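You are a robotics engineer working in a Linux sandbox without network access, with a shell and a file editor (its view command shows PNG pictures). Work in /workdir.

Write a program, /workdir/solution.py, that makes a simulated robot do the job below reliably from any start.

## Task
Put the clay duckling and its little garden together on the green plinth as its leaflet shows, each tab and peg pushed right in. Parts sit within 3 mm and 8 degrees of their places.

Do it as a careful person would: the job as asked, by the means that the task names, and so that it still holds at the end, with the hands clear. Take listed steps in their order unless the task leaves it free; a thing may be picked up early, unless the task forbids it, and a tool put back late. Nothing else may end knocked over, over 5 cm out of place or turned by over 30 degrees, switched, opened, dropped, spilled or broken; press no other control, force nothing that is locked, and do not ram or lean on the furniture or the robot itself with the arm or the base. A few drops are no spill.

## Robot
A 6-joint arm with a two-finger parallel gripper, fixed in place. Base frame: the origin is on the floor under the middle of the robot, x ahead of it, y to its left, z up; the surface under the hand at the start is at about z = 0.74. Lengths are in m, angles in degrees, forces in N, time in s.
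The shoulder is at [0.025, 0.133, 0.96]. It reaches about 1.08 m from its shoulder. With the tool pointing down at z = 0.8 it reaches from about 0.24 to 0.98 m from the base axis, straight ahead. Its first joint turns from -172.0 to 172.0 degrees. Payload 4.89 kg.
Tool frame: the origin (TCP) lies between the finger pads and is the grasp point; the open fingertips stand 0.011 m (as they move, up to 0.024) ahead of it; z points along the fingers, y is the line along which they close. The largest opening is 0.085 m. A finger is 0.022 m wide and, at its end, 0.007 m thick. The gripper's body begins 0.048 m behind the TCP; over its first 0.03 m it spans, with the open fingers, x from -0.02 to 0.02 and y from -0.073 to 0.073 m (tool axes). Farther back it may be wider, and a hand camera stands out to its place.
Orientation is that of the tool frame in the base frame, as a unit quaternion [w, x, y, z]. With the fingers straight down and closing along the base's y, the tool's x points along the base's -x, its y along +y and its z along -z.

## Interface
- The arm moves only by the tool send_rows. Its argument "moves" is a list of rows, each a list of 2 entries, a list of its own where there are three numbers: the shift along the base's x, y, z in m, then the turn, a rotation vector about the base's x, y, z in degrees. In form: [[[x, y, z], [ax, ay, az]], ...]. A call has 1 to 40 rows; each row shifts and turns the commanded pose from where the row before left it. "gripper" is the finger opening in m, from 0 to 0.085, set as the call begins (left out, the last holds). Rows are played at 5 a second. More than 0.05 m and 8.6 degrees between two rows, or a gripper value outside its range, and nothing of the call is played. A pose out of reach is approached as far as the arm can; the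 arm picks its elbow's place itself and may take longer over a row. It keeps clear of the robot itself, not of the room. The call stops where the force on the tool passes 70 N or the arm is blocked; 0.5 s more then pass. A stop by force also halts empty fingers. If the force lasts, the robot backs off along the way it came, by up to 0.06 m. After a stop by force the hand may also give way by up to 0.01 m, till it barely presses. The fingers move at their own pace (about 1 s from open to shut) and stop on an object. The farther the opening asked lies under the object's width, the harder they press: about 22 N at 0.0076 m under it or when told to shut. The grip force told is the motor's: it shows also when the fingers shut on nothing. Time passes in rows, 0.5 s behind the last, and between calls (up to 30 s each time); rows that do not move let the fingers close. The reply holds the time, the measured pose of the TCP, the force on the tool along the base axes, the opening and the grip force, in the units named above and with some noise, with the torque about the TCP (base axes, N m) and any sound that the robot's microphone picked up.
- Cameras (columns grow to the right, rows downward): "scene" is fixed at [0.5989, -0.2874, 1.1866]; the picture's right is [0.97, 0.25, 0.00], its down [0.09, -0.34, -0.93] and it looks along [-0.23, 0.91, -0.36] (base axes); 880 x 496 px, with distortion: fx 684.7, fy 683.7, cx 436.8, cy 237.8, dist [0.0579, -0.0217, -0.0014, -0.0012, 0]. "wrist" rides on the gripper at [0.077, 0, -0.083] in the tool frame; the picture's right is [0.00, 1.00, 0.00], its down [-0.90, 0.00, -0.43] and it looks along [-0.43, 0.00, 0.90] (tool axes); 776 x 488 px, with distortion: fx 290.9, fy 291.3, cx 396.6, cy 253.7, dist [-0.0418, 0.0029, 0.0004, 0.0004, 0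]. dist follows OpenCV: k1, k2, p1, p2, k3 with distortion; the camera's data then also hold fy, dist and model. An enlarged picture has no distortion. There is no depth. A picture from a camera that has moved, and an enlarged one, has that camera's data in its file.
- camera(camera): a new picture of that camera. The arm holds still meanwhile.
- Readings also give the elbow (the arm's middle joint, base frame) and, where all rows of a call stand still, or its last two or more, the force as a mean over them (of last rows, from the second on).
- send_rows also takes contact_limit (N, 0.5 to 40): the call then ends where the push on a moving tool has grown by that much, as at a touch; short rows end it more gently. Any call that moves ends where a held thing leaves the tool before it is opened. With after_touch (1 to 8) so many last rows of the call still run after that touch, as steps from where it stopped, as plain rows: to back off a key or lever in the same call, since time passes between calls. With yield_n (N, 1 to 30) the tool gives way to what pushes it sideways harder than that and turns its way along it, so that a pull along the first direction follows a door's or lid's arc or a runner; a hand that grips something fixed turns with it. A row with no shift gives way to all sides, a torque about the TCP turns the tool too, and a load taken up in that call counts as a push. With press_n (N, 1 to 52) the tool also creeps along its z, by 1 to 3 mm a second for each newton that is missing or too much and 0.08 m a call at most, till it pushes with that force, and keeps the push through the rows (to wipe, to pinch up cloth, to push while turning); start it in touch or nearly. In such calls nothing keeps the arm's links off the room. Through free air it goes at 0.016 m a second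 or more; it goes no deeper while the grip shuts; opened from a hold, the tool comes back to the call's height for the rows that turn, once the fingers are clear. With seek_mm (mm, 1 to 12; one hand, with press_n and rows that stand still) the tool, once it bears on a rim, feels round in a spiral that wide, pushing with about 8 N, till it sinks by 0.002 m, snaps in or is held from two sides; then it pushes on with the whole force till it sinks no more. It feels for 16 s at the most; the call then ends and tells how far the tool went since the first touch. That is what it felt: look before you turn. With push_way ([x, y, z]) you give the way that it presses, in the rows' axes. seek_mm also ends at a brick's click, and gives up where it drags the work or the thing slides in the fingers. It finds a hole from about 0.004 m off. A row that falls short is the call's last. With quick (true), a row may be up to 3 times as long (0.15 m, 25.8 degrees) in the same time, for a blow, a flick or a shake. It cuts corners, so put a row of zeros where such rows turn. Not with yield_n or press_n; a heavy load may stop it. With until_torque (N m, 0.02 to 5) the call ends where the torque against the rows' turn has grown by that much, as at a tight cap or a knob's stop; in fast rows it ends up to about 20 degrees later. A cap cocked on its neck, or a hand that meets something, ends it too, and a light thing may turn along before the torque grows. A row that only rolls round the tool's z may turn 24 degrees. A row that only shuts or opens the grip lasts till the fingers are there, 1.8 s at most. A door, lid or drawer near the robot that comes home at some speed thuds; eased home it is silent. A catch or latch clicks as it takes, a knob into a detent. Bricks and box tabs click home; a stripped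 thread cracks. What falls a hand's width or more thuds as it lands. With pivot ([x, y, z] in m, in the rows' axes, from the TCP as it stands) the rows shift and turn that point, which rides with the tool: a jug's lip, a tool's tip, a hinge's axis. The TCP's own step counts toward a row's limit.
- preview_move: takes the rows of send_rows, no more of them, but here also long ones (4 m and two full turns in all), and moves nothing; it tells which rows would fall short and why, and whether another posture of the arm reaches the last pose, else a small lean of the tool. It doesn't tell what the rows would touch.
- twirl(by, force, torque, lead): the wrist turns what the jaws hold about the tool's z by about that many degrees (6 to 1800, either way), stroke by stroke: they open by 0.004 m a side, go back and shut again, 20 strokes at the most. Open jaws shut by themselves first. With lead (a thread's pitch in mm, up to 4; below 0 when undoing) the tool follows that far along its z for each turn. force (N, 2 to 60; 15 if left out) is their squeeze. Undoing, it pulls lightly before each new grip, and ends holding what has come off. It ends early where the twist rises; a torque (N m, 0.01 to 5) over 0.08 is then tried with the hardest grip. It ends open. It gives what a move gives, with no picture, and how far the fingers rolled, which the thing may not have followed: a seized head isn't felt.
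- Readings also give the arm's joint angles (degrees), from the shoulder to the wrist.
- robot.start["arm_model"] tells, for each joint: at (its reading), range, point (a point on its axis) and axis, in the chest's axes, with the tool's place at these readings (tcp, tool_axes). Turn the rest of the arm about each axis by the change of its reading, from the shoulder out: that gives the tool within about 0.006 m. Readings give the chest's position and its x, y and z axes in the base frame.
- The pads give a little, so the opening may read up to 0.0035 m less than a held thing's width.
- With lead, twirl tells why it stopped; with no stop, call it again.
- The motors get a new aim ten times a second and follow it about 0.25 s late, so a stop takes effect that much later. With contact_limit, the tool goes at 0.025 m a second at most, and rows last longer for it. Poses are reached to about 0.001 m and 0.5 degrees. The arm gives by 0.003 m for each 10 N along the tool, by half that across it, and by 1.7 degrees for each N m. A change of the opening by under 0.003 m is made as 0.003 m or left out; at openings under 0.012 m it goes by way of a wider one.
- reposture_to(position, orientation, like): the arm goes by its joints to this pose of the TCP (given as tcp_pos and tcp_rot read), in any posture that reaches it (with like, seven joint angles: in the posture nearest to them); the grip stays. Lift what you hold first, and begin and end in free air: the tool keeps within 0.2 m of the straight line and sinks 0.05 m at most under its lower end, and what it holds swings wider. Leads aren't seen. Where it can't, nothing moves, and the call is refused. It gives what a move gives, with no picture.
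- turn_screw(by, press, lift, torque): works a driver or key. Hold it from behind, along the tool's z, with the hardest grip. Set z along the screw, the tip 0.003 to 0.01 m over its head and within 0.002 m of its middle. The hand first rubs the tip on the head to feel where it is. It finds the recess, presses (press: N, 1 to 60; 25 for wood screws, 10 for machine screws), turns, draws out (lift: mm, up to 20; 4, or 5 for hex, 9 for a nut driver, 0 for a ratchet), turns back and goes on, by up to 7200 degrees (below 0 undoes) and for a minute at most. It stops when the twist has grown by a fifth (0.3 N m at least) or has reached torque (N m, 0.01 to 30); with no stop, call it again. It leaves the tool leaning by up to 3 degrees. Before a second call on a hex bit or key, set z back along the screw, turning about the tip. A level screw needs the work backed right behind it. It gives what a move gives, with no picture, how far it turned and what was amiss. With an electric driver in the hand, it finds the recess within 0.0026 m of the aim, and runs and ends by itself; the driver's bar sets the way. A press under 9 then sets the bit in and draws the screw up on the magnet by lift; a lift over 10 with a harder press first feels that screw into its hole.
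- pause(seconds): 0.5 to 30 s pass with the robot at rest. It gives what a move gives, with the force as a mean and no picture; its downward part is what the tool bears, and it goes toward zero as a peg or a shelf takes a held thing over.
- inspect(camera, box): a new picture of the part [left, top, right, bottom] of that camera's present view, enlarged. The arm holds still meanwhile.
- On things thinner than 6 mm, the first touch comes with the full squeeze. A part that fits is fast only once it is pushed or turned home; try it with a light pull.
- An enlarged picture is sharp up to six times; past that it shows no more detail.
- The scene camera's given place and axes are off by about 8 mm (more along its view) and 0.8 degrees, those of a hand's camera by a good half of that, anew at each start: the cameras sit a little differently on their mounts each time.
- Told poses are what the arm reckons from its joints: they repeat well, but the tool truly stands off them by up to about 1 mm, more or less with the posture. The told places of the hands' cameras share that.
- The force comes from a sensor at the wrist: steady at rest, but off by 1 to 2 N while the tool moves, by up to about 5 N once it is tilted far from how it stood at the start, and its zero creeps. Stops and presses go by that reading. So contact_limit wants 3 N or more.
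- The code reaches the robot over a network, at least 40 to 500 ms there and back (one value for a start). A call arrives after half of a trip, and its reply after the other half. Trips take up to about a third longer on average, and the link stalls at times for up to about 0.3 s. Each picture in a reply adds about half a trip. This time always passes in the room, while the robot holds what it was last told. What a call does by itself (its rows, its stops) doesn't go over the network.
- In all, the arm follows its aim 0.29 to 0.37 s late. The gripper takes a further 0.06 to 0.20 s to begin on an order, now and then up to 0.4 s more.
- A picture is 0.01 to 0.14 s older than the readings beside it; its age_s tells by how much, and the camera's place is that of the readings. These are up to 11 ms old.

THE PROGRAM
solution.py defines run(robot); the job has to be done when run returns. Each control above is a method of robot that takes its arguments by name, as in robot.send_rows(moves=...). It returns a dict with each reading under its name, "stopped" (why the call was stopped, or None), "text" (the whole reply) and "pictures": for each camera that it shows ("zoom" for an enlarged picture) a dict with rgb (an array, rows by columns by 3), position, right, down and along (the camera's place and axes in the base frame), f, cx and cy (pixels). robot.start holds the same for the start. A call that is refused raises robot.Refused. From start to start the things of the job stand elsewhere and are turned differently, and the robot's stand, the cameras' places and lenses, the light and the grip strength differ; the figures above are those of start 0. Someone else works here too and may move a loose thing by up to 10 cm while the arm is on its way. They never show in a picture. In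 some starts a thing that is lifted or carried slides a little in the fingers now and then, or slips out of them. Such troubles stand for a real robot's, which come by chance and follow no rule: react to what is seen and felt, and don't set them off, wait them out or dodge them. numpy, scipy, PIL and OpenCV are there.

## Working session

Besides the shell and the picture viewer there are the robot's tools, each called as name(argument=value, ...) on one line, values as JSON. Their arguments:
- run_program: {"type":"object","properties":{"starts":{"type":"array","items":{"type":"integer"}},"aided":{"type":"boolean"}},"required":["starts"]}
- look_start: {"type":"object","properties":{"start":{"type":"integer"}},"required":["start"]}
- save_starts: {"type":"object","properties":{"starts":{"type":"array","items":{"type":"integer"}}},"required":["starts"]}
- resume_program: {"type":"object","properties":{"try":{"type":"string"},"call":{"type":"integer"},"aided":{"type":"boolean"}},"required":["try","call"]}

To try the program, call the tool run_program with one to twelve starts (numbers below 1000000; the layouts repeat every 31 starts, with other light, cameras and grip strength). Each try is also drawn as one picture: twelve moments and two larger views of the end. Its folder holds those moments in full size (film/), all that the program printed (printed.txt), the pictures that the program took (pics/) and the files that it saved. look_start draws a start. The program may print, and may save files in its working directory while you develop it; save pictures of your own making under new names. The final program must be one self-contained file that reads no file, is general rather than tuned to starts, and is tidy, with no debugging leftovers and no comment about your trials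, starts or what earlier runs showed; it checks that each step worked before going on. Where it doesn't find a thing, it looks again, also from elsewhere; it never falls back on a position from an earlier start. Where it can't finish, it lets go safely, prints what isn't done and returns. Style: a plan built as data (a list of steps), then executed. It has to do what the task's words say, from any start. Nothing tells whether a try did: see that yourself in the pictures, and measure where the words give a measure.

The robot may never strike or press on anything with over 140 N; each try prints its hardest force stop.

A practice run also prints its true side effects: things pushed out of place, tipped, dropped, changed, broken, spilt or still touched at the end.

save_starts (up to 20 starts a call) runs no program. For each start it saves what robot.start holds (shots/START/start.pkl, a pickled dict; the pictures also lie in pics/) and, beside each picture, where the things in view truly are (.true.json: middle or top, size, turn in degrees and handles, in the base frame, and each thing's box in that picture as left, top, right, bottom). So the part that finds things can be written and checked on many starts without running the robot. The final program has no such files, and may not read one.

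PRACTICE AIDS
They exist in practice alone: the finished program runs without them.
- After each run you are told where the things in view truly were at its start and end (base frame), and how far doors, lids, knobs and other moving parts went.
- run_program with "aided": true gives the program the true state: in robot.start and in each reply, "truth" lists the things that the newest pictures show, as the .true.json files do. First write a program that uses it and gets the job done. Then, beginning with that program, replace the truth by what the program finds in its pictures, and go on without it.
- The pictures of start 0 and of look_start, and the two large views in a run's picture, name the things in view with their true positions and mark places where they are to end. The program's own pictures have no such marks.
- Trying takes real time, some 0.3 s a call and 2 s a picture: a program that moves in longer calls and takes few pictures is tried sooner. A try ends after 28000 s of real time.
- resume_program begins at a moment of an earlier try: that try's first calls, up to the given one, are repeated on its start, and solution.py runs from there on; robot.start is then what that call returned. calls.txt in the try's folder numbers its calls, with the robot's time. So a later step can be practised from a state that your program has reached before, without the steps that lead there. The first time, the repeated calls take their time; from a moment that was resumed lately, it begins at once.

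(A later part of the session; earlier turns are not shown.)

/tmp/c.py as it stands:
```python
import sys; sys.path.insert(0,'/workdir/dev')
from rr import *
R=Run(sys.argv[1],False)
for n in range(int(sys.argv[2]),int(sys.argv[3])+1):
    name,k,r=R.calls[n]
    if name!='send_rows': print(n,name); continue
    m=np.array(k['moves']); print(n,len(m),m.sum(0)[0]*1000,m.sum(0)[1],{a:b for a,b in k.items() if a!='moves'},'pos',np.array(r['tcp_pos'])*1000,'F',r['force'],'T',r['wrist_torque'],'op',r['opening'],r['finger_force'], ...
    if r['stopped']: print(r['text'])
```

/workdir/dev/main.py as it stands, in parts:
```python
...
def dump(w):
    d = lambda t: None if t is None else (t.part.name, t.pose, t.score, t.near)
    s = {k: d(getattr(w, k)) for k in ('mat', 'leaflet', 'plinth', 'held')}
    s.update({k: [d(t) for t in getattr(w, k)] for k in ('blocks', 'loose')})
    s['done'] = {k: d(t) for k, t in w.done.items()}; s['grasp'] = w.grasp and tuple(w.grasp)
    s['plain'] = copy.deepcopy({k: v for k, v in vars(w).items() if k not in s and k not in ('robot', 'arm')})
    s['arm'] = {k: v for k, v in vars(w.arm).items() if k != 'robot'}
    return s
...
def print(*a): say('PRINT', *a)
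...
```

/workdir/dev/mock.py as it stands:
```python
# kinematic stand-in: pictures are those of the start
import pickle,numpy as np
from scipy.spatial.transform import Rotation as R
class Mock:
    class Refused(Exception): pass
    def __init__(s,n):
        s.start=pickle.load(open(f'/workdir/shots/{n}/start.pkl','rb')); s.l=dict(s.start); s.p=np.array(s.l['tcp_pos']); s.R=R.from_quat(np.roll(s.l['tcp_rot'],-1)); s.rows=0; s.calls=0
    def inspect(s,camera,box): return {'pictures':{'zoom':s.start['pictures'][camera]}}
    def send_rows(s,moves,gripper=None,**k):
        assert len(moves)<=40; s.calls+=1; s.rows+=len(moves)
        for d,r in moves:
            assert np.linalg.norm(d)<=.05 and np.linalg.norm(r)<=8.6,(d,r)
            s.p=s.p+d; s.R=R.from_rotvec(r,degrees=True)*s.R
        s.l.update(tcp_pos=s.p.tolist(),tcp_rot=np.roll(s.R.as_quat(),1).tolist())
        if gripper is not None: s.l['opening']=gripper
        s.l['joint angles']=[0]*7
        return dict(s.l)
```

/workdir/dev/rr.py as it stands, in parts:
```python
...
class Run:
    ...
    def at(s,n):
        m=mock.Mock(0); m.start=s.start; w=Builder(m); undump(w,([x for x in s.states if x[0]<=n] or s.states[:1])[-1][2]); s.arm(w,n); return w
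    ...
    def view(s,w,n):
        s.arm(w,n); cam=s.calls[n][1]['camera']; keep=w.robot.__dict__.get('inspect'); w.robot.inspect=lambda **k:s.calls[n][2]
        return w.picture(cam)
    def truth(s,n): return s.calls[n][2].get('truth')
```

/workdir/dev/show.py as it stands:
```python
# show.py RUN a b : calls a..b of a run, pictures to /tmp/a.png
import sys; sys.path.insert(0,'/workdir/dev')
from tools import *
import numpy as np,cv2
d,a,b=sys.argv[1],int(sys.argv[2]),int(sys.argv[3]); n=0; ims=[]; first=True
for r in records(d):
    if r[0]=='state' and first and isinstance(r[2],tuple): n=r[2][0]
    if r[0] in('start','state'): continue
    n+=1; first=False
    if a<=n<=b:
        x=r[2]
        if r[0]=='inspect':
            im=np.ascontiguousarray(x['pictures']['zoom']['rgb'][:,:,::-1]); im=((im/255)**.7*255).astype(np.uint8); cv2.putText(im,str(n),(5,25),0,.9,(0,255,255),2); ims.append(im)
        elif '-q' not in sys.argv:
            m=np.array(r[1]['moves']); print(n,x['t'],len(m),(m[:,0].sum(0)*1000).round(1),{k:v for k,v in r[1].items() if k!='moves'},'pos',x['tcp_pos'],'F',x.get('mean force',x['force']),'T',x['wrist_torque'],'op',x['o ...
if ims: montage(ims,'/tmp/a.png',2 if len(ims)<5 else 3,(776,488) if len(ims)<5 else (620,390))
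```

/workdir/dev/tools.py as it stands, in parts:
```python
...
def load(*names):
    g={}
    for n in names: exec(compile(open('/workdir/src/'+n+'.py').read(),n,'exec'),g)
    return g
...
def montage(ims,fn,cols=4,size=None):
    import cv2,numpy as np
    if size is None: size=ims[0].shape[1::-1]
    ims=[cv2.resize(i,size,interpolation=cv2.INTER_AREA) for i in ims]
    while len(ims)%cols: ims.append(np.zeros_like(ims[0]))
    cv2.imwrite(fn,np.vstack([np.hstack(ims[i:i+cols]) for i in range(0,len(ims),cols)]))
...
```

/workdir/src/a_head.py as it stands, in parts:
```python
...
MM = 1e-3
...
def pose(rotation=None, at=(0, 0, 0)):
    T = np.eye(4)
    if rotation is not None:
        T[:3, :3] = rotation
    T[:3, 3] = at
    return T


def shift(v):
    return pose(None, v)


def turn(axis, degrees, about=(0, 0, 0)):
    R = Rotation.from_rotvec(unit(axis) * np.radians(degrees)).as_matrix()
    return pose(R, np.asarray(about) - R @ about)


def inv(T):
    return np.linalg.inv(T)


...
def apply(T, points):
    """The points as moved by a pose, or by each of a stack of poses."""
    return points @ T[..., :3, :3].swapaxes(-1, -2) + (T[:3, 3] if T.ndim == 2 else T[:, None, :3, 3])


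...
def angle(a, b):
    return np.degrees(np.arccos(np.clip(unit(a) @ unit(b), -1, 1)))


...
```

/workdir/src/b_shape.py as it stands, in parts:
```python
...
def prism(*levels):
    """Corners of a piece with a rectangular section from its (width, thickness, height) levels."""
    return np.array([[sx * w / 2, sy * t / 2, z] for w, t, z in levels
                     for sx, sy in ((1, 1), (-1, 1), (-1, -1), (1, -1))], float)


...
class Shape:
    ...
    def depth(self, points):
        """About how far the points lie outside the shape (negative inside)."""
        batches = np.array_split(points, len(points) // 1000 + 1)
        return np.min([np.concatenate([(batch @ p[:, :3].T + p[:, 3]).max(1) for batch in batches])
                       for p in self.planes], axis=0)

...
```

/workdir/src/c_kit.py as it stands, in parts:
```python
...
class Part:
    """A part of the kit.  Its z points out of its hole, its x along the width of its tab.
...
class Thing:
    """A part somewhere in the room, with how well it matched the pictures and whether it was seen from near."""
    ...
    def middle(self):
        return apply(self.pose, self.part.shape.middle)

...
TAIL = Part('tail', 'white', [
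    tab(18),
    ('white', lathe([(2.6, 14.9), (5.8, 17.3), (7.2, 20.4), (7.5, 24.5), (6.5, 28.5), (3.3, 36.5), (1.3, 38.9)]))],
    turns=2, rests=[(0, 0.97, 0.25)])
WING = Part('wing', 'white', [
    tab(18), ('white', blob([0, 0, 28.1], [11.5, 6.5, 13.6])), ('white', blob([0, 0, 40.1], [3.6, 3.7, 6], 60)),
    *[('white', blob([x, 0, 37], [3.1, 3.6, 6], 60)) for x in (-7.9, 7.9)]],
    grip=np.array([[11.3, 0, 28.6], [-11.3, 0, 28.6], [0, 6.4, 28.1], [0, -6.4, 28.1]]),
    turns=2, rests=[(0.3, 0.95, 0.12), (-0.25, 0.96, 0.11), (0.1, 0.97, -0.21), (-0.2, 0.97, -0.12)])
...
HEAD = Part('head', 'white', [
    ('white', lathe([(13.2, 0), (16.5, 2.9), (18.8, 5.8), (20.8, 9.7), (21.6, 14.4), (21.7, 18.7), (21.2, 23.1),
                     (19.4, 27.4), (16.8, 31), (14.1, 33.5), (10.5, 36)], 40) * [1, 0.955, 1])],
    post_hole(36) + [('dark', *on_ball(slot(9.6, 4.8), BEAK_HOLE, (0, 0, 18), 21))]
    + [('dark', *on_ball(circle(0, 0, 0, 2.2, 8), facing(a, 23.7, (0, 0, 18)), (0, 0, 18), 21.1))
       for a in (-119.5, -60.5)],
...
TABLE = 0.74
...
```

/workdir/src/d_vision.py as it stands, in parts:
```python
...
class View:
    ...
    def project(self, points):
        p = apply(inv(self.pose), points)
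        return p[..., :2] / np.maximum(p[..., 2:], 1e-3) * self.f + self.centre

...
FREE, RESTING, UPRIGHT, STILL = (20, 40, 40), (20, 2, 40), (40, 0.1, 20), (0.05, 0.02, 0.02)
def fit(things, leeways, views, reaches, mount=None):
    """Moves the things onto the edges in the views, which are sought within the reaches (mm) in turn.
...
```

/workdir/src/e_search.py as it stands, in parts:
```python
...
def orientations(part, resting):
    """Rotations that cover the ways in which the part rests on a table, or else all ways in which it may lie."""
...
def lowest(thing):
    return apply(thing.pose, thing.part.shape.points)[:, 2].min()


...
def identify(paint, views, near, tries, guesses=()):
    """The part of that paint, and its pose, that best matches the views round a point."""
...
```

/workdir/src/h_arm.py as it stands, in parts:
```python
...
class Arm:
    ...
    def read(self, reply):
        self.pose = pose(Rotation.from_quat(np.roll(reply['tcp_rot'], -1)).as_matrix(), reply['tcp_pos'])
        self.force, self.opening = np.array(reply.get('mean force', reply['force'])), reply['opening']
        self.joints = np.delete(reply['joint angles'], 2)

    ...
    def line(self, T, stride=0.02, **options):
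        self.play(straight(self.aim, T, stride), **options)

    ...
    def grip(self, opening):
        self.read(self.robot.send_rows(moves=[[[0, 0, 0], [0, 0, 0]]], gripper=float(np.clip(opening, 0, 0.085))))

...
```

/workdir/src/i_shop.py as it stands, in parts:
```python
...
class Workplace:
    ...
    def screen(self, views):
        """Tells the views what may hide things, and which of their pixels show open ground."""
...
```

```bash
cd /workdir && python3 /tmp/c.py 030_start26 377 383 | cut -c1-400; python3 dev/show.py 030_start26 383 395 -q
```

```text
377 3 [-0.   -0.03 -0.79] [0. 0. 0.] {} pos [579.2 659.1 763.6] F [-0.5, 0.1, 2.4] T [-0.03, -0.08, 0.01] op 0.0317 0.1 None None
378 3 [0.   0.   1.24] [0. 0. 0.] {} pos [579.2 659.  763.6] F [-0.6, 0.0, 1.0] T [0.0, -0.09, 0.0] op 0.0317 0.0 None None
379 1 [0 0 0] [0 0 0] {'gripper': 0.011339025122332636} pos [579.3 659.  764.1] F [-0.5, -0.4, 1.8] T [-0.02, -0.09, 0.0] op 0.0215 19.1 None None
380 7 [ 0.  0. 30.] [0. 0. 0.] {} pos [579.8 659.2 793.4] F [-0.7, 0.0, -0.1] T [-0.01, -0.09, -0.01] op 0.0215 18.8 None None
381 inspect
382 25 [-340.24 -177.86    1.04] [  0.35  23.12 -34.81] {} pos [579.6 659.  894.5] F [-0.6, 0.0, -0.2] T [0.0, -0.08, -0.02] op 0.0116 0.0 stopped in row 5: the held thing left the tool; the commanded pose is now the measured one None
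t: 728.3
tcp_pos: [0.5796, 0.659, 0.8945]
tcp_rot: [-0.021, 0.992, -0.124, 0.002]
force: [-0.6, 0.0, -0.2]
wrist_torque: [0.0, -0.08, -0.02]
opening: 0.0116
finger_force: 0.0
joint angles: [42.2, 52.4, 0.0, 50.3, 104.7, 88.6, -123.6]
elbow: [0.305, 0.231, 1.2189]
joints allow a turn about the tool's z of: [290.0, -50.0]
chest position: [-0.0001, -0.0001, 0.9599]
chest axes: [[1.0, 0.0, 0.0], [0.0, 1.0, 0.0], [0.0, 0.0, 1.0]]
stops so far: 1
stopped in row 5: the held thing left the tool; the commanded pose is now the measured one
383 3 [0. 0. 0.] [0. 0. 0.] {} pos [579.8 659.1 894.7] F [-0.5, -0.1, 0.0] T [0.01, -0.07, -0.02] op 0.0116 0.0 None None
```

View /tmp/a.png

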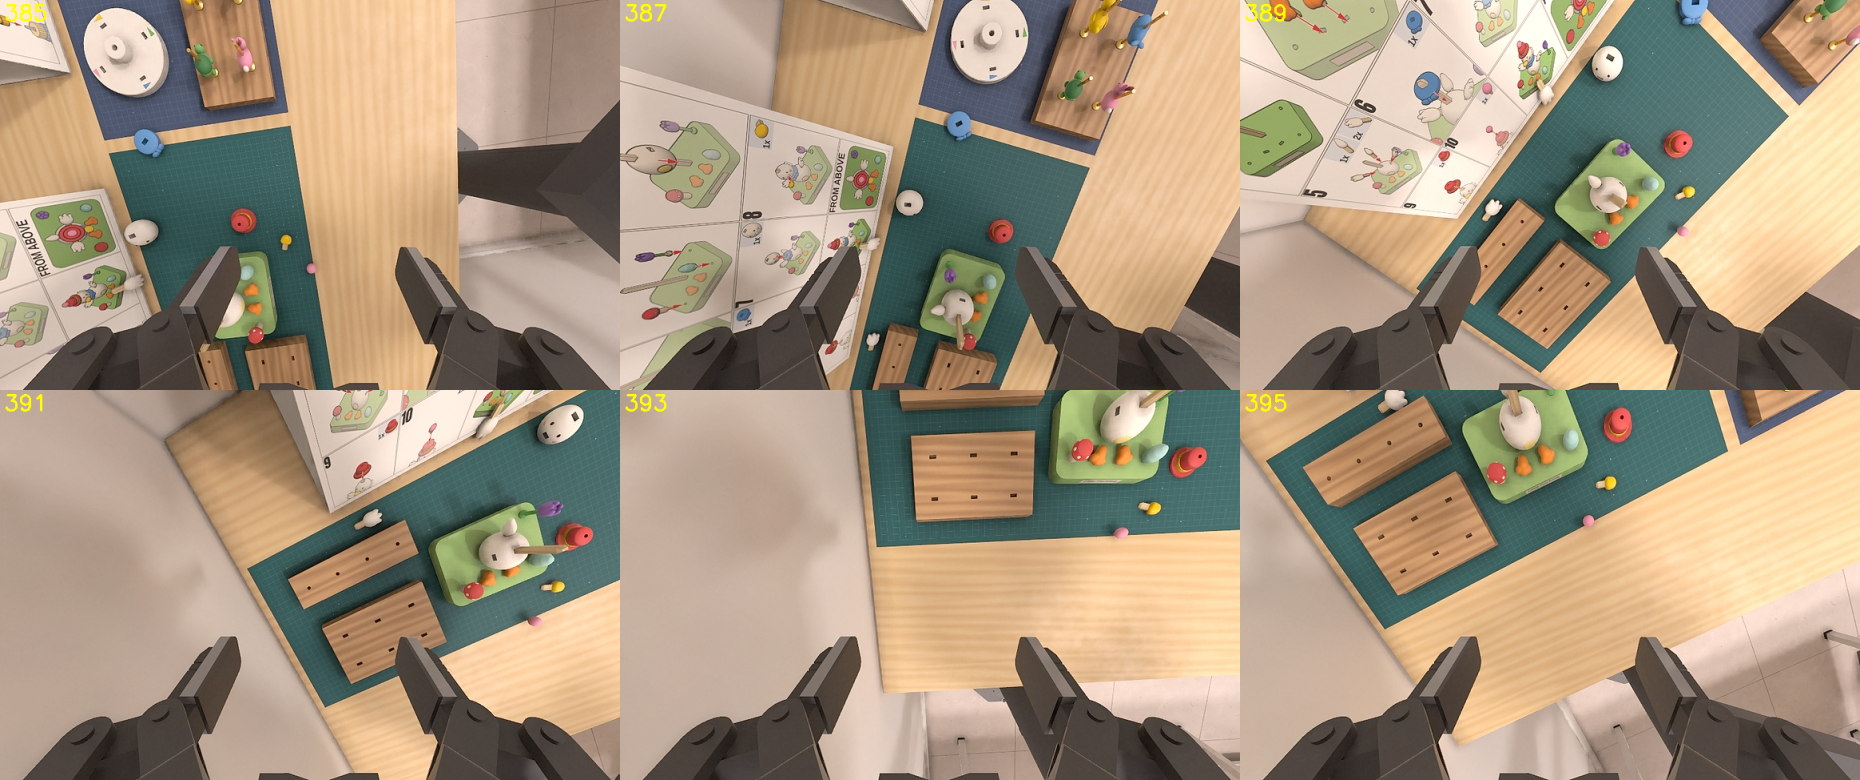

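```bash
cd /workdir && python3 dev/show.py 030_start26 496 503 -q
```

```text
(no output)
```

View /tmp/a.png

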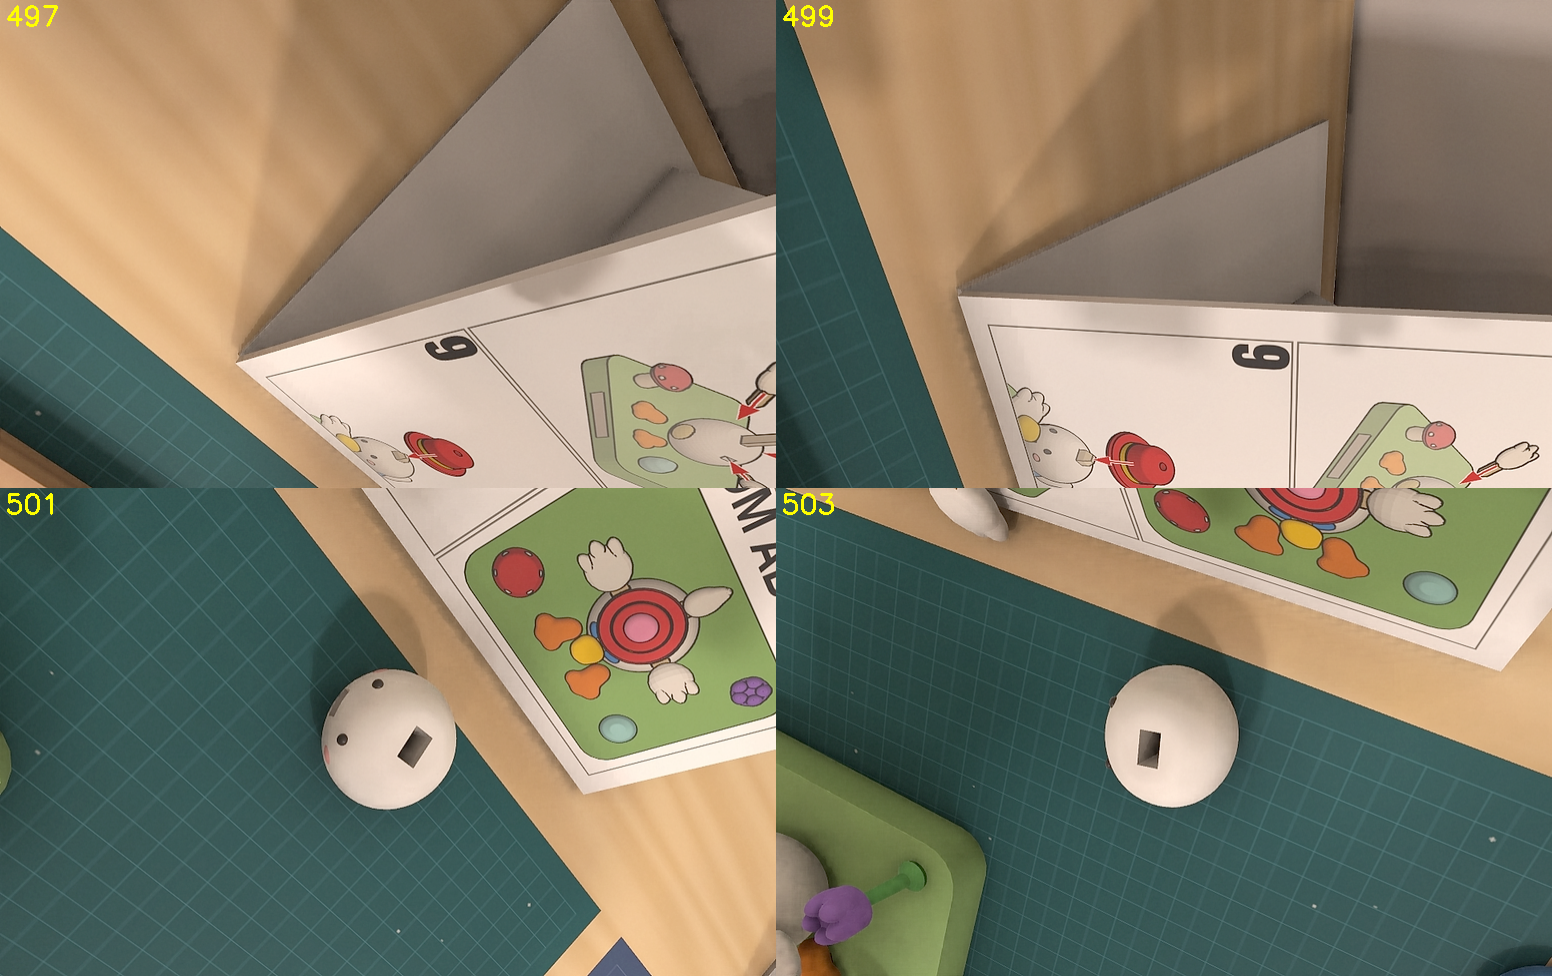

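```bash
cd /workdir && python3 - <<'E'
import sys; sys.path.insert(0,'/workdir/dev')
from rr import *
R=Run('030_start26',False)
for n,kind,s in R.states:
    if kind=='survey' and n>390:
        w=R.at(n); 
        print(n,[(t.part.name,round(t.score,2),(apply(inv(w.mat.pose),t.middle)*1000).round().tolist()) for t in w.loose if t.part.paint=='white' and not (t.part is HEAD and t.score>.7)])
print(apply(inv(w.mat.pose),np.array([0.638,0.684,0.757]))*1000, (inv(w.mat.pose)@w.leaflet.pose)[:3,3]*1000)
E
python3 dev/show.py 030_start26 557 560 -q
```

```text
395 [('wing', np.float64(0.79), [-105.0, 128.0, 6.0]), ('tail', np.float64(0.31), [47.0, -62.0, 14.0])]
495 [('wing', np.float64(0.38), [-150.0, 225.0, 27.0])]
515 [('head', np.float64(0.57), [-140.0, 272.0, 23.0])]
536 [('tail', np.float64(0.42), [256.0, 260.0, 13.0])]
556 [('wing', np.float64(0.3), [98.0, 166.0, 6.0])]
576 [('tail', np.float64(0.41), [92.0, 166.0, 12.0])]
596 [('wing', np.float64(0.29), [103.0, 168.0, 5.0])]
616 [('wing', np.float64(0.34), [-150.0, 237.0, 20.0])]
636 [('tail', np.float64(0.34), [46.0, -60.0, 8.0])]
656 [('tail', np.float64(0.36), [92.0, 166.0, 12.0])]
676 [('tail', np.float64(0.31), [256.0, 262.0, 15.0])]
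696 [('tail', np.float64(0.28), [105.0, 168.0, 8.0])]
716 [('wing', np.float64(0.24), [-147.0, 264.0, 11.0])]
736 [('tail', np.float64(0.25), [93.0, 164.0, 6.0])]
756 [('tail', np.float64(0.29), [-149.0, 255.0, 15.0])]
776 [('head', np.float64(0.35), [-139.0, 246.0, 12.0])]
796 [('tail', np.float64(0.31), [105.0, 167.0, 7.0])]
816 [('head', np.float64(0.29), [-142.0, 242.0, 20.0])]
836 [('tail', np.float64(0.41), [-147.0, 240.0, 2.0])]
856 [('head', np.float64(0.36), [-140.0, 247.0, 20.0])]
876 [('head', np.float64(0.42), [-141.0, 246.0, 22.0])]
896 [('wing', np.float64(0.35), [107.0, 166.0, 6.0])]
916 [('tail', np.float64(0.35), [89.0, 167.0, 4.0])]
936 [('tail', np.float64(0.35), [-147.0, 254.0, 6.0])]
956 [('head', np.float64(0.33), [-144.0, 212.0, 15.0])]
976 [('head', np.float64(0.38), [-141.0, 278.0, 20.0])]
996 [('tail', np.float64(0.51), [27.0, -61.0, 12.0])]
1016 [('tail', np.float64(0.33), [105.0, 167.0, 6.0])]
1036 [('tail', np.float64(0.43), [27.0, -58.0, 5.0])]
1056 [('tail', np.float64(0.28), [90.0, 167.0, 8.0])]
[ 98.19 167.58  16.58] [ 55.79 168.83   5.22]
```

View /tmp/a.png

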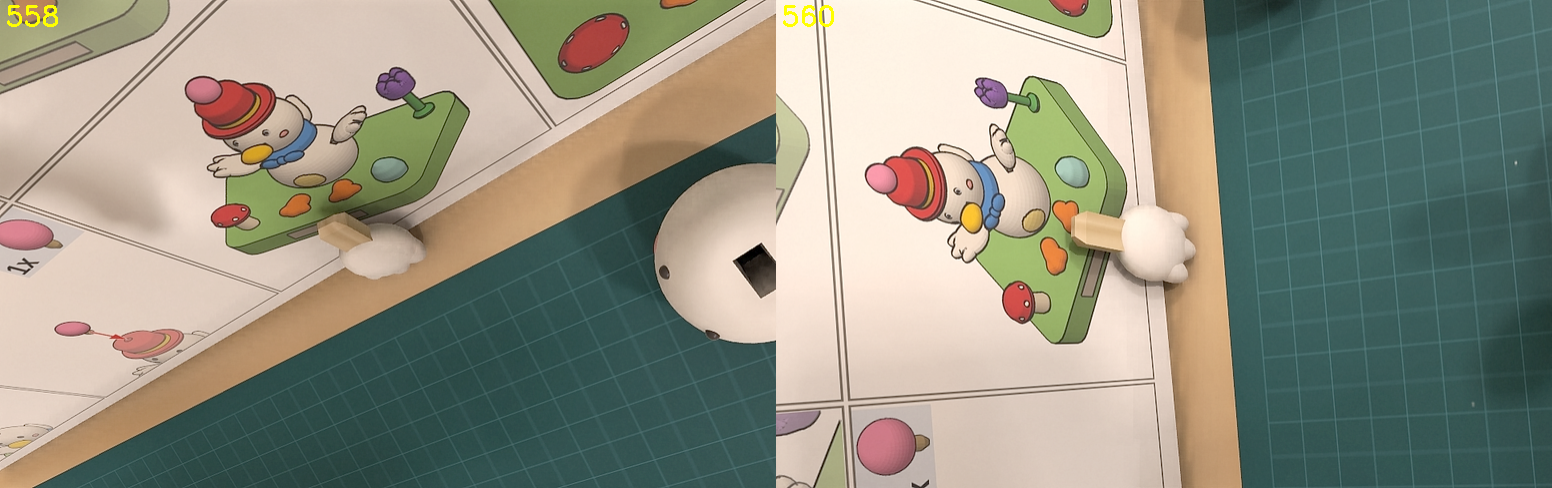

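```bash
cd /workdir && cat src/b_shape.py | sed -n 1,137p; cat > /tmp/e1.py <<'E'
import sys; sys.path.insert(0,'/workdir/dev')
from rr import *
R=Run('030_start26')
print([x for x in R.truth(560) if 'wing' in x['name']])
out=[]
for n,kind,s in R.states:
    if kind=='survey' and n>390:
        w=R.at(n)
        c=[t for t in w.loose if t.part.paint=='white' and np.linalg.norm(t.middle-[0.638,0.684,0.757])<.03]
        if c:
            ins=[k for k in range(n+1,n+12) if k in R.calls and R.calls[k][0]=='inspect']
            out.append((n,ins)); print(n,ins)
import pickle
keep={k:R.calls[k] for n,ins in out for k in range(n-12,n+12)}
R.calls=keep
pickle.dump((R.start,R.calls,R.states,out),open('/tmp/leaf.pkl','wb'))
E
python3 /tmp/e1.py
```

```text
# ---------------------------------------------------------------- shapes

OUTLINE, CREASE, MARK = range(3)  # the kinds of edges


def lathe(profile, n=24):
    """Corners of a turned piece from its (radius, height) pairs."""
    a = np.arange(n) * 2 * np.pi / n
    return np.vstack([np.c_[r * np.cos(a), r * np.sin(a), np.full(n, z)] for r, z in profile])


def blob(centre, radii, n=160):
    return ball_points(n) * radii + centre


def prism(*levels):
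    """Corners of a piece with a rectangular section from its (width, thickness, height) levels."""
    return np.array([[sx * w / 2, sy * t / 2, z] for w, t, z in levels
                     for sx, sy in ((1, 1), (-1, 1), (-1, -1), (1, -1))], float)


def circle(x, y, z, radius, n=16):
    return lathe([(radius, z)], n) + [x, y, 0]


def slot(width, thickness, n=4):
    corners = prism((width, thickness, 0))
    return np.vstack([np.linspace(a, b, n, endpoint=False) for a, b in zip(corners, np.roll(corners, -1, 0))])


def on_ball(outline, frame, centre, radius):
    """An outline, carried along the frame's z onto a ball: its points and their normals."""
    p, d = apply(frame, outline) - centre, frame[:3, 2]
    along = p @ d
    p = p + np.outer(np.sqrt(radius ** 2 - (p * p).sum(1) + along ** 2) - along, d)
    return p + centre, unit(p)


class Shape:
    """Convex pieces (paint, corners) and marks on them (paint, outline, normals), given in mm."""

    def __init__(self, pieces, marks=()):
        self.corners, self.planes, self.balls, self.paints, self.skin, rows = [], [], [], [], [], []
        count = 0
        for paint, corners in pieces:
            corners = np.asarray(corners, float) * MM
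            hull = ConvexHull(corners)
            normals = hull.equations[:, :3]
            faceted = len(corners) <= 12
            for k in range(3):
                a, b = hull.simplices[:, (k + 1) % 3], hull.simplices[:, (k + 2) % 3]
                other = hull.neighbors[:, k]
                keep = (other > np.arange(len(other))) & ((normals * normals[other]).sum(1) < 0.99999)
                n1, n2 = normals[keep], normals[other[keep]]
                rows.append(np.c_[a[keep] + count, b[keep] + count, n1, n2, unit(n1 + n2),
                                  np.tile([PAINT_NAMES.index(paint), CREASE if faceted else OUTLINE], (keep.sum(), 1))])
            middle = (corners.min(0) + corners.max(0)) / 2
            self.corners.append(corners)
            self.planes.append(np.unique(hull.equations.round(7), axis=0))
            self.balls.append(np.r_[middle, np.linalg.norm(corners - middle, axis=1).max()])
            self.paints.append(paint)
            self.skin.append((corners[hull.simplices], normals))
            count += len(corners)
        self.points = np.vstack(self.corners)
        self.marks = [(paint, np.asarray(line) * MM, np.broadcast_to(normals, np.shape(line)))
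                      for paint, line, normals in marks]
        for paint, line, normals in self.marks:
            a = np.arange(len(line))
            b = np.roll(a, -1)
            out = np.cross(line[b] - line[a], normals)
            out *= np.sign((out * (line - line.mean(0))).sum())
            rows.append(np.c_[a + count, b + count, normals, normals, unit(out),
                              np.tile([PAINT_NAMES.index(paint), MARK], (len(a), 1))])
            count += len(line)
        self.vertices = np.vstack([self.points] + [line for _, line, _ in self.marks])
        edges = np.vstack(rows)
        self.ends, self.paint, self.kind = edges[:, :2].astype(int), edges[:, 11].astype(int), edges[:, 12]
        self.left, self.right, self.out = edges[:, 2:5], edges[:, 5:8], edges[:, 8:11]
        self.low, self.high = self.points.min(0), self.points.max(0)
        self.middle = (self.low + self.high) / 2
        self.radius = np.linalg.norm(self.points - self.middle, axis=1).max()

    def depth(self, points):
        """About how far the points lie outside the shape (negative inside)."""
        batches = np.array_split(points, len(points) // 1000 + 1)
        return np.min([np.concatenate([(batch @ p[:, :3].T + p[:, 3]).max(1) for batch in batches])
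                       for p in self.planes], axis=0)

    def speckle(self, count):
        """Points spread over the surface, with their normals, paints and shares of the area."""
        triangles, normals = (np.concatenate([s[k] for s in self.skin]) for k in range(2))
        paints = np.concatenate([np.full(len(s[1]), PAINT_NAMES.index(p)) for s, p in zip(self.skin, self.paints)])
        areas = np.linalg.norm(np.cross(*(triangles[:, k] - triangles[:, 0] for k in (1, 2))), axis=1) / 2
        rng = np.random.default_rng(0)
        k = rng.choice(len(areas), 12 * count, p=areas / areas.sum())
        points = (triangles[k] * rng.dirichlet([1, 1, 1], len(k))[:, :, None]).sum(1)
        outside = self.depth(points) > -0.05 * MM
        points, k = points[outside], k[outside]
        chosen, gap = [0], np.full(len(points), np.inf)
        while len(chosen) < count:
            gap = np.minimum(gap, np.linalg.norm(points - points[chosen[-1]], axis=1))
            chosen.append(gap.argmax())
        k = k[chosen]
        return points[chosen], normals[k], paints[k], np.full(count, areas.sum() * outside.mean() / count)

    def beads(self, skin):
        """Balls (centre, radius) that together enclose the points on its surface, and little more."""
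        inside = np.stack(np.meshgrid(*[np.linspace(a, b, 21) for a, b in zip(self.low, self.high)]), -1).reshape(-1, 3)
        inside = np.vstack([inside] + [np.linspace(c[0], c.mean(0), 2) for c in self.corners] + [skin])
        reach = 0.9 * MM - 1.03 * self.depth(inside)
        apart = cdist(inside[reach > 0], skin)
        covers, left, beads = apart < reach[reach > 0, None], np.ones(len(skin), bool), []
        while left.mean() > 0.005:
            k = (covers & left).sum(1).argmax()
            beads.append([*inside[reach > 0][k], apart[k, covers[k]].max()])
            left &= ~covers[k]
        return np.array(beads)

    def hides(self, eye, points):
        """Which of the points lie in or behind the shape, seen from the eye (all in its frame)."""
        rays = points - eye
        length = np.linalg.norm(rays, axis=1)
        rays = rays / length[:, None]
        hidden = np.zeros(len(points), bool)
        for planes, ball in zip(self.planes, self.balls):
            along = rays @ (ball[:3] - eye)
            miss = ((ball[:3] - eye) ** 2).sum() - along ** 2
            near = np.flatnonzero((miss < ball[3] ** 2) & (along - ball[3] < length) & ~hidden)
            if len(near):
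                slope = rays[near] @ planes[:, :3].T
                t = -(planes[:, :3] @ eye + planes[:, 3] + 0.03 * MM) / np.where(abs(slope) < 1e-9, 1e-9, slope)
                enter = np.where(slope < -1e-9, t, 0).max(1)
                leave = np.where(slope < -1e-9, np.inf, t).min(1)
                hidden[near] = (enter < leave) & (enter < length[near] - 0.6 * MM)
        return hidden
[{'name': 'duckling wing', 'centre': [0.501, 0.581, 0.801], 'size': [0.023, 0.013, 0.046], 'yaw': 41.0, 'tilt': 64, 'foot_top_z': [0.786, 0.817]}, {'name': 'duckling wing', 'centre': [0.64, 0.686, 0.761], 'size': [0.023, 0.013, 0.046], 'yaw': 130.0, 'tilt': 153, 'foot_top_z': [0.737, 0.784]}]
556 [558, 560, 562, 564, 566]
576 [578, 580, 582, 584, 586]
596 [598, 600, 602, 604, 606]
656 [658, 660, 662, 664, 666]
696 [698, 700, 702, 704, 706]
736 [738, 740, 742, 744, 746]
796 [798, 800, 802, 804, 806]
896 [898, 900, 902, 904, 906]
916 [918, 920, 922, 924, 926]
1016 [1018, 1020, 1022, 1024, 1026]
1056 [1058, 1060]
```

```bash
cd /workdir && cat > /tmp/e2.py <<'E'
import sys,pickle; sys.path.insert(0,'/workdir/dev')
from rr import *
R=Run.__new__(Run); R.start,R.calls,R.states,out=pickle.load(open('/tmp/leaf.pkl','rb'))
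truth=np.array([0.6395,0.6865,0.761])
def setup(n,ins):
    w=R.at(n); sus=min(w.loose,key=lambda t:np.linalg.norm(t.middle-truth))
    views=[R.view(w,k) for k in ins[:2]]; w.loose.remove(sus); w.screen(views); return w,sus,views
def true_fit(views):
    best=None
    for a in (130,310):
      for b in (153,-153):
        T=turn(Z,a)@turn(X,b) 
        for T in (T,turn(Z,a)@turn(Y,b)@turn(Z,90)):
            t=Thing(WING,shift(truth-apply(T,WING.shape.middle))@T); fit([t],[FREE],views,(4,3,2,1.5,1,.8,.7))
            if best is None or t.evidence>best.evidence: best=t
    return best
def d(t): return f"{t.part.name} s{t.score:.2f} ev{t.evidence*1000:.0f} t{angle(t.pose[:3,2],Z):.0f} off{np.linalg.norm(t.middle-truth)*1000:.1f} low{(lowest(t)-TABLE)*1000:.1f}"
if __name__=='__main__':
  for n,ins in out:
    w,sus,views=setup(n,ins); t0=time.time()
    t=identify('white',views,sus.middle,20,[sus])
    print(n,'true',d(true_fit(views)),'| id',d(t),round(time.time()-t0,1), [round(angle(v.eye-truth,Z)) for v in views])
E
python3 /tmp/e2.py
```

```text
556 true wing s0.70 ev95 t153 off1.0 low-0.1 | id tail s0.31 ev3 t88 off14.6 low1.7 4.1 [25, 26]
576 true wing s0.69 ev89 t153 off1.1 low-0.2 | id tail s0.30 ev2 t108 off8.2 low7.7 3.1 [27, 23]
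596 true wing s0.71 ev93 t153 off0.9 low0.1 | id wing s0.31 ev3 t97 off14.6 low1.3 3.2 [27, 24]
656 true wing s0.73 ev96 t153 off1.0 low0.1 | id tail s0.33 ev6 t76 off10.9 low4.3 2.9 [24, 26]
696 true wing s0.66 ev77 t153 off1.2 low0.1 | id tail s0.31 ev3 t79 off17.0 low-1.7 3.1 [26, 26]
736 true wing s0.74 ev112 t153 off1.2 low-0.1 | id tail s0.34 ev6 t77 off18.4 low-3.1 3.1 [25, 40]
796 true wing s0.75 ev96 t153 off1.1 low-0.1 | id wing s0.28 ev-0 t83 off15.1 low2.4 2.9 [26, 27]
896 true wing s0.70 ev96 t153 off0.9 low0.0 | id tail s0.37 ev3 t71 off19.4 low-6.5 3.2 [27, 40]
916 true wing s0.72 ev93 t153 off1.1 low-0.2 | id tail s0.33 ev6 t81 off18.0 low-1.9 3.2 [40, 14]
1016 true wing s0.67 ev90 t153 off1.1 low-0.3 | id tail s0.32 ev4 t76 off18.1 low-3.4 3.0 [28, 25]
1056 true wing s0.71 ev99 t153 off1.1 low-0.1 | id wing s0.71 ev99 t153 off1.1 low-0.1 2.9 [27, 37]
```

```bash
cd /workdir && cat > /tmp/e3.py <<'E'
exec(open('/tmp/e2.py').read().split("if __name__")[0])
def grope(part,views,near,chance,count=400,keep=(40,8)):
    rotations=orientations(part,False); core=part.grip.mean(0)
    trials=[]
    for Rm in rotations[chance.integers(len(rotations),size=count)]:
        t=Thing(part,pose(Rm,near+chance.normal(0,6*MM,3)-Rm@core))
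        t.pose=shift(max(TABLE-lowest(t),0)*Z)@t.pose
        trials.append(t)
    return trials
def hop(part,views,near,chance,gens=5,pop=60,log=None):
    core=part.grip.mean(0); best=[Thing(part,shift(near-core))]
    for g in range(gens):
        trials=[]
        for k in range(pop):
            par=best[k%len(best)]
            c=apply(par.pose,core)
            t=Thing(part,shift(chance.normal(0,(7 if g==0 else 3)*MM,3))@turn(chance.normal(size=3),chance.uniform(0,180),c)@par.pose)
            t.pose=shift(max(TABLE-lowest(t),0)*Z)@t.pose
            fit([t],[FREE],views,(6,4,2.5,1.5)); trials.append(t)
        best=sorted(trials+(best if g else []),key=lambda t:-t.evidence)[:4]
        if log is not None: log.append(f"{best[0].evidence*1000:.0f}/{np.linalg.norm(best[0].middle-truth)*1000:.0f}")
    return best[0]
for n,ins in out:
    w,sus,views=setup(n,ins); t0=time.time(); log=[]
    t=hop(WING,views,sus.middle,np.random.default_rng(n),6,60,log); fit([t],[FREE],views,(2,1.5,1,.8,.7))
    print(n,d(t),log,round(time.time()-t0,1),flush=True)
E
python3 /tmp/e3.py
```

```text
556 wing s0.70 ev91 t153 off1.0 low-0.2 ['47/1', '110/1', '111/1', '117/1', '117/1', '117/1'] 8.1
576 wing s0.69 ev88 t153 off1.1 low-0.3 ['19/10', '104/1', '106/1', '106/1', '106/1', '106/1'] 7.7
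596 wing s0.72 ev95 t153 off0.9 low0.1 ['6/26', '34/1', '111/1', '111/1', '111/1', '111/1'] 8.1
656 wing s0.73 ev95 t153 off1.0 low0.1 ['6/20', '15/7', '22/19', '39/1', '107/1', '108/1'] 7.8
696 wing s0.66 ev78 t153 off1.2 low0.1 ['12/16', '86/1', '91/1', '93/1', '93/1', '93/1'] 7.8
736 wing s0.74 ev109 t153 off1.2 low0.0 ['6/13', '73/1', '125/1', '125/1', '127/1', '127/1'] 7.7
796 wing s0.75 ev95 t153 off1.2 low-0.2 ['25/6', '109/1', '110/1', '110/1', '110/1', '110/1'] 7.7
896 wing s0.70 ev96 t153 off0.9 low0.0 ['9/8', '108/1', '113/1', '115/1', '115/1', '115/1'] 7.8
916 wing s0.72 ev93 t153 off1.1 low-0.2 ['14/20', '111/1', '111/1', '111/1', '111/1', '112/1'] 7.6
1016 wing s0.67 ev89 t153 off1.1 low-0.2 ['108/1', '109/1', '109/1', '110/1', '110/1', '110/1'] 7.9
1056 wing s0.71 ev99 t153 off1.1 low-0.1 ['13/9', '43/1', '116/1', '119/1', '119/1', '119/1'] 7.6
```

```bash
cd /workdir && cat dev/takes.py; python3 dev/takes.py '0[23][01]_start*' wing | cut -c1-170 | sort -k1,1 | head -130
```

```text
# takes.py RUNS-glob part : every grasp of that part with its outcome
import sys,re,glob
for d in sorted(glob.glob('/workdir/runs/'+sys.argv[1])):
    L=open(d+'/log.txt').read().split('== attempt')
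    for a in L:
        f=re.search(r'#(\d+) t\d+ find \S+ (\w+) s(\S+) t(\S+) y\S+( r\S+)?',a); gs=re.findall(r'grasp_for \S+ (\w+) (cost.*)',a)
        if not f or not gs or not re.search(sys.argv[2],gs[-1][0]): continue
        p=re.search(r'PRINT [^:]*: (.*)',a); sh=re.findall(r'see_hold \S+ (\w+) .* r\[(.*?)\]',a)
        rot=[round(sum(float(x)**2 for x in s[1].split())**.5) for s in sh]
        print(d[-11:].split('/')[-1],f[1],gs[-1][0],'t'+f[4],f[5] or '',re.sub(r' +',' ',gs[-1][1]).replace('goal ',''),rot,'**'+p[1][-28:] if p else '')Traceback (most recent call last):
  File "/workdir/dev/takes.py", line 4, in <module>
    L=open(d+'/log.txt').read().split('== attempt')
      ~~~~^^^^^^^^^^^^^^
FileNotFoundError: [Errno 2] No such file or directory: '/workdir/runs/021_start16/log.txt'
```

```bash
cd /workdir && cat > /tmp/e4.py <<'E'
import sys,pickle; sys.path.insert(0,'/workdir/dev')
from rr import *
R=Run('030_start26')
w=R.at(495)
STAND=Part('stand','white',[('white',np.vstack([prism((420,1,0),(420,1,300)),prism((420,1,95))+[0,165,0]]))])
ims=[]
for k in (487,489,497,499):
    v=R.view(w,k); im=np.ascontiguousarray(np.clip(v.rgb*1.3,0,255).astype(np.uint8)[:,:,::-1])
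    P=v.project(apply(w.leaflet.pose,STAND.shape.points))
    for a in P:
        for b in P: cv2.line(im,tuple(np.clip(a,-3000,3000).astype(int).tolist()),tuple(np.clip(b,-3000,3000).astype(int).tolist()),(0,0,255),1)
    ims.append(im)
montage(ims,'/tmp/a.png',2,(776,488))
for n in (395,636,996,1036):
    w=R.at(n); print([ (t.part.name, round(1000*w.plinth.part.shape.depth(apply(inv(w.plinth.pose),t.middle[None]))[0],1), round(1000*w.plinth.part.shape.depth(apply(inv(w.plinth.pose)@t.pose,t.part.grip)).min(),1)) for t in w.loose if t.part is TAIL])
E
python3 /tmp/e4.py
```

```text
[('tail', np.float64(-5.1), np.float64(-10.3))]
[('tail', np.float64(-7.0), np.float64(-10.9))]
[('tail', np.float64(-5.9), np.float64(-10.5))]
[('tail', np.float64(-4.8), np.float64(-10.9))]
```

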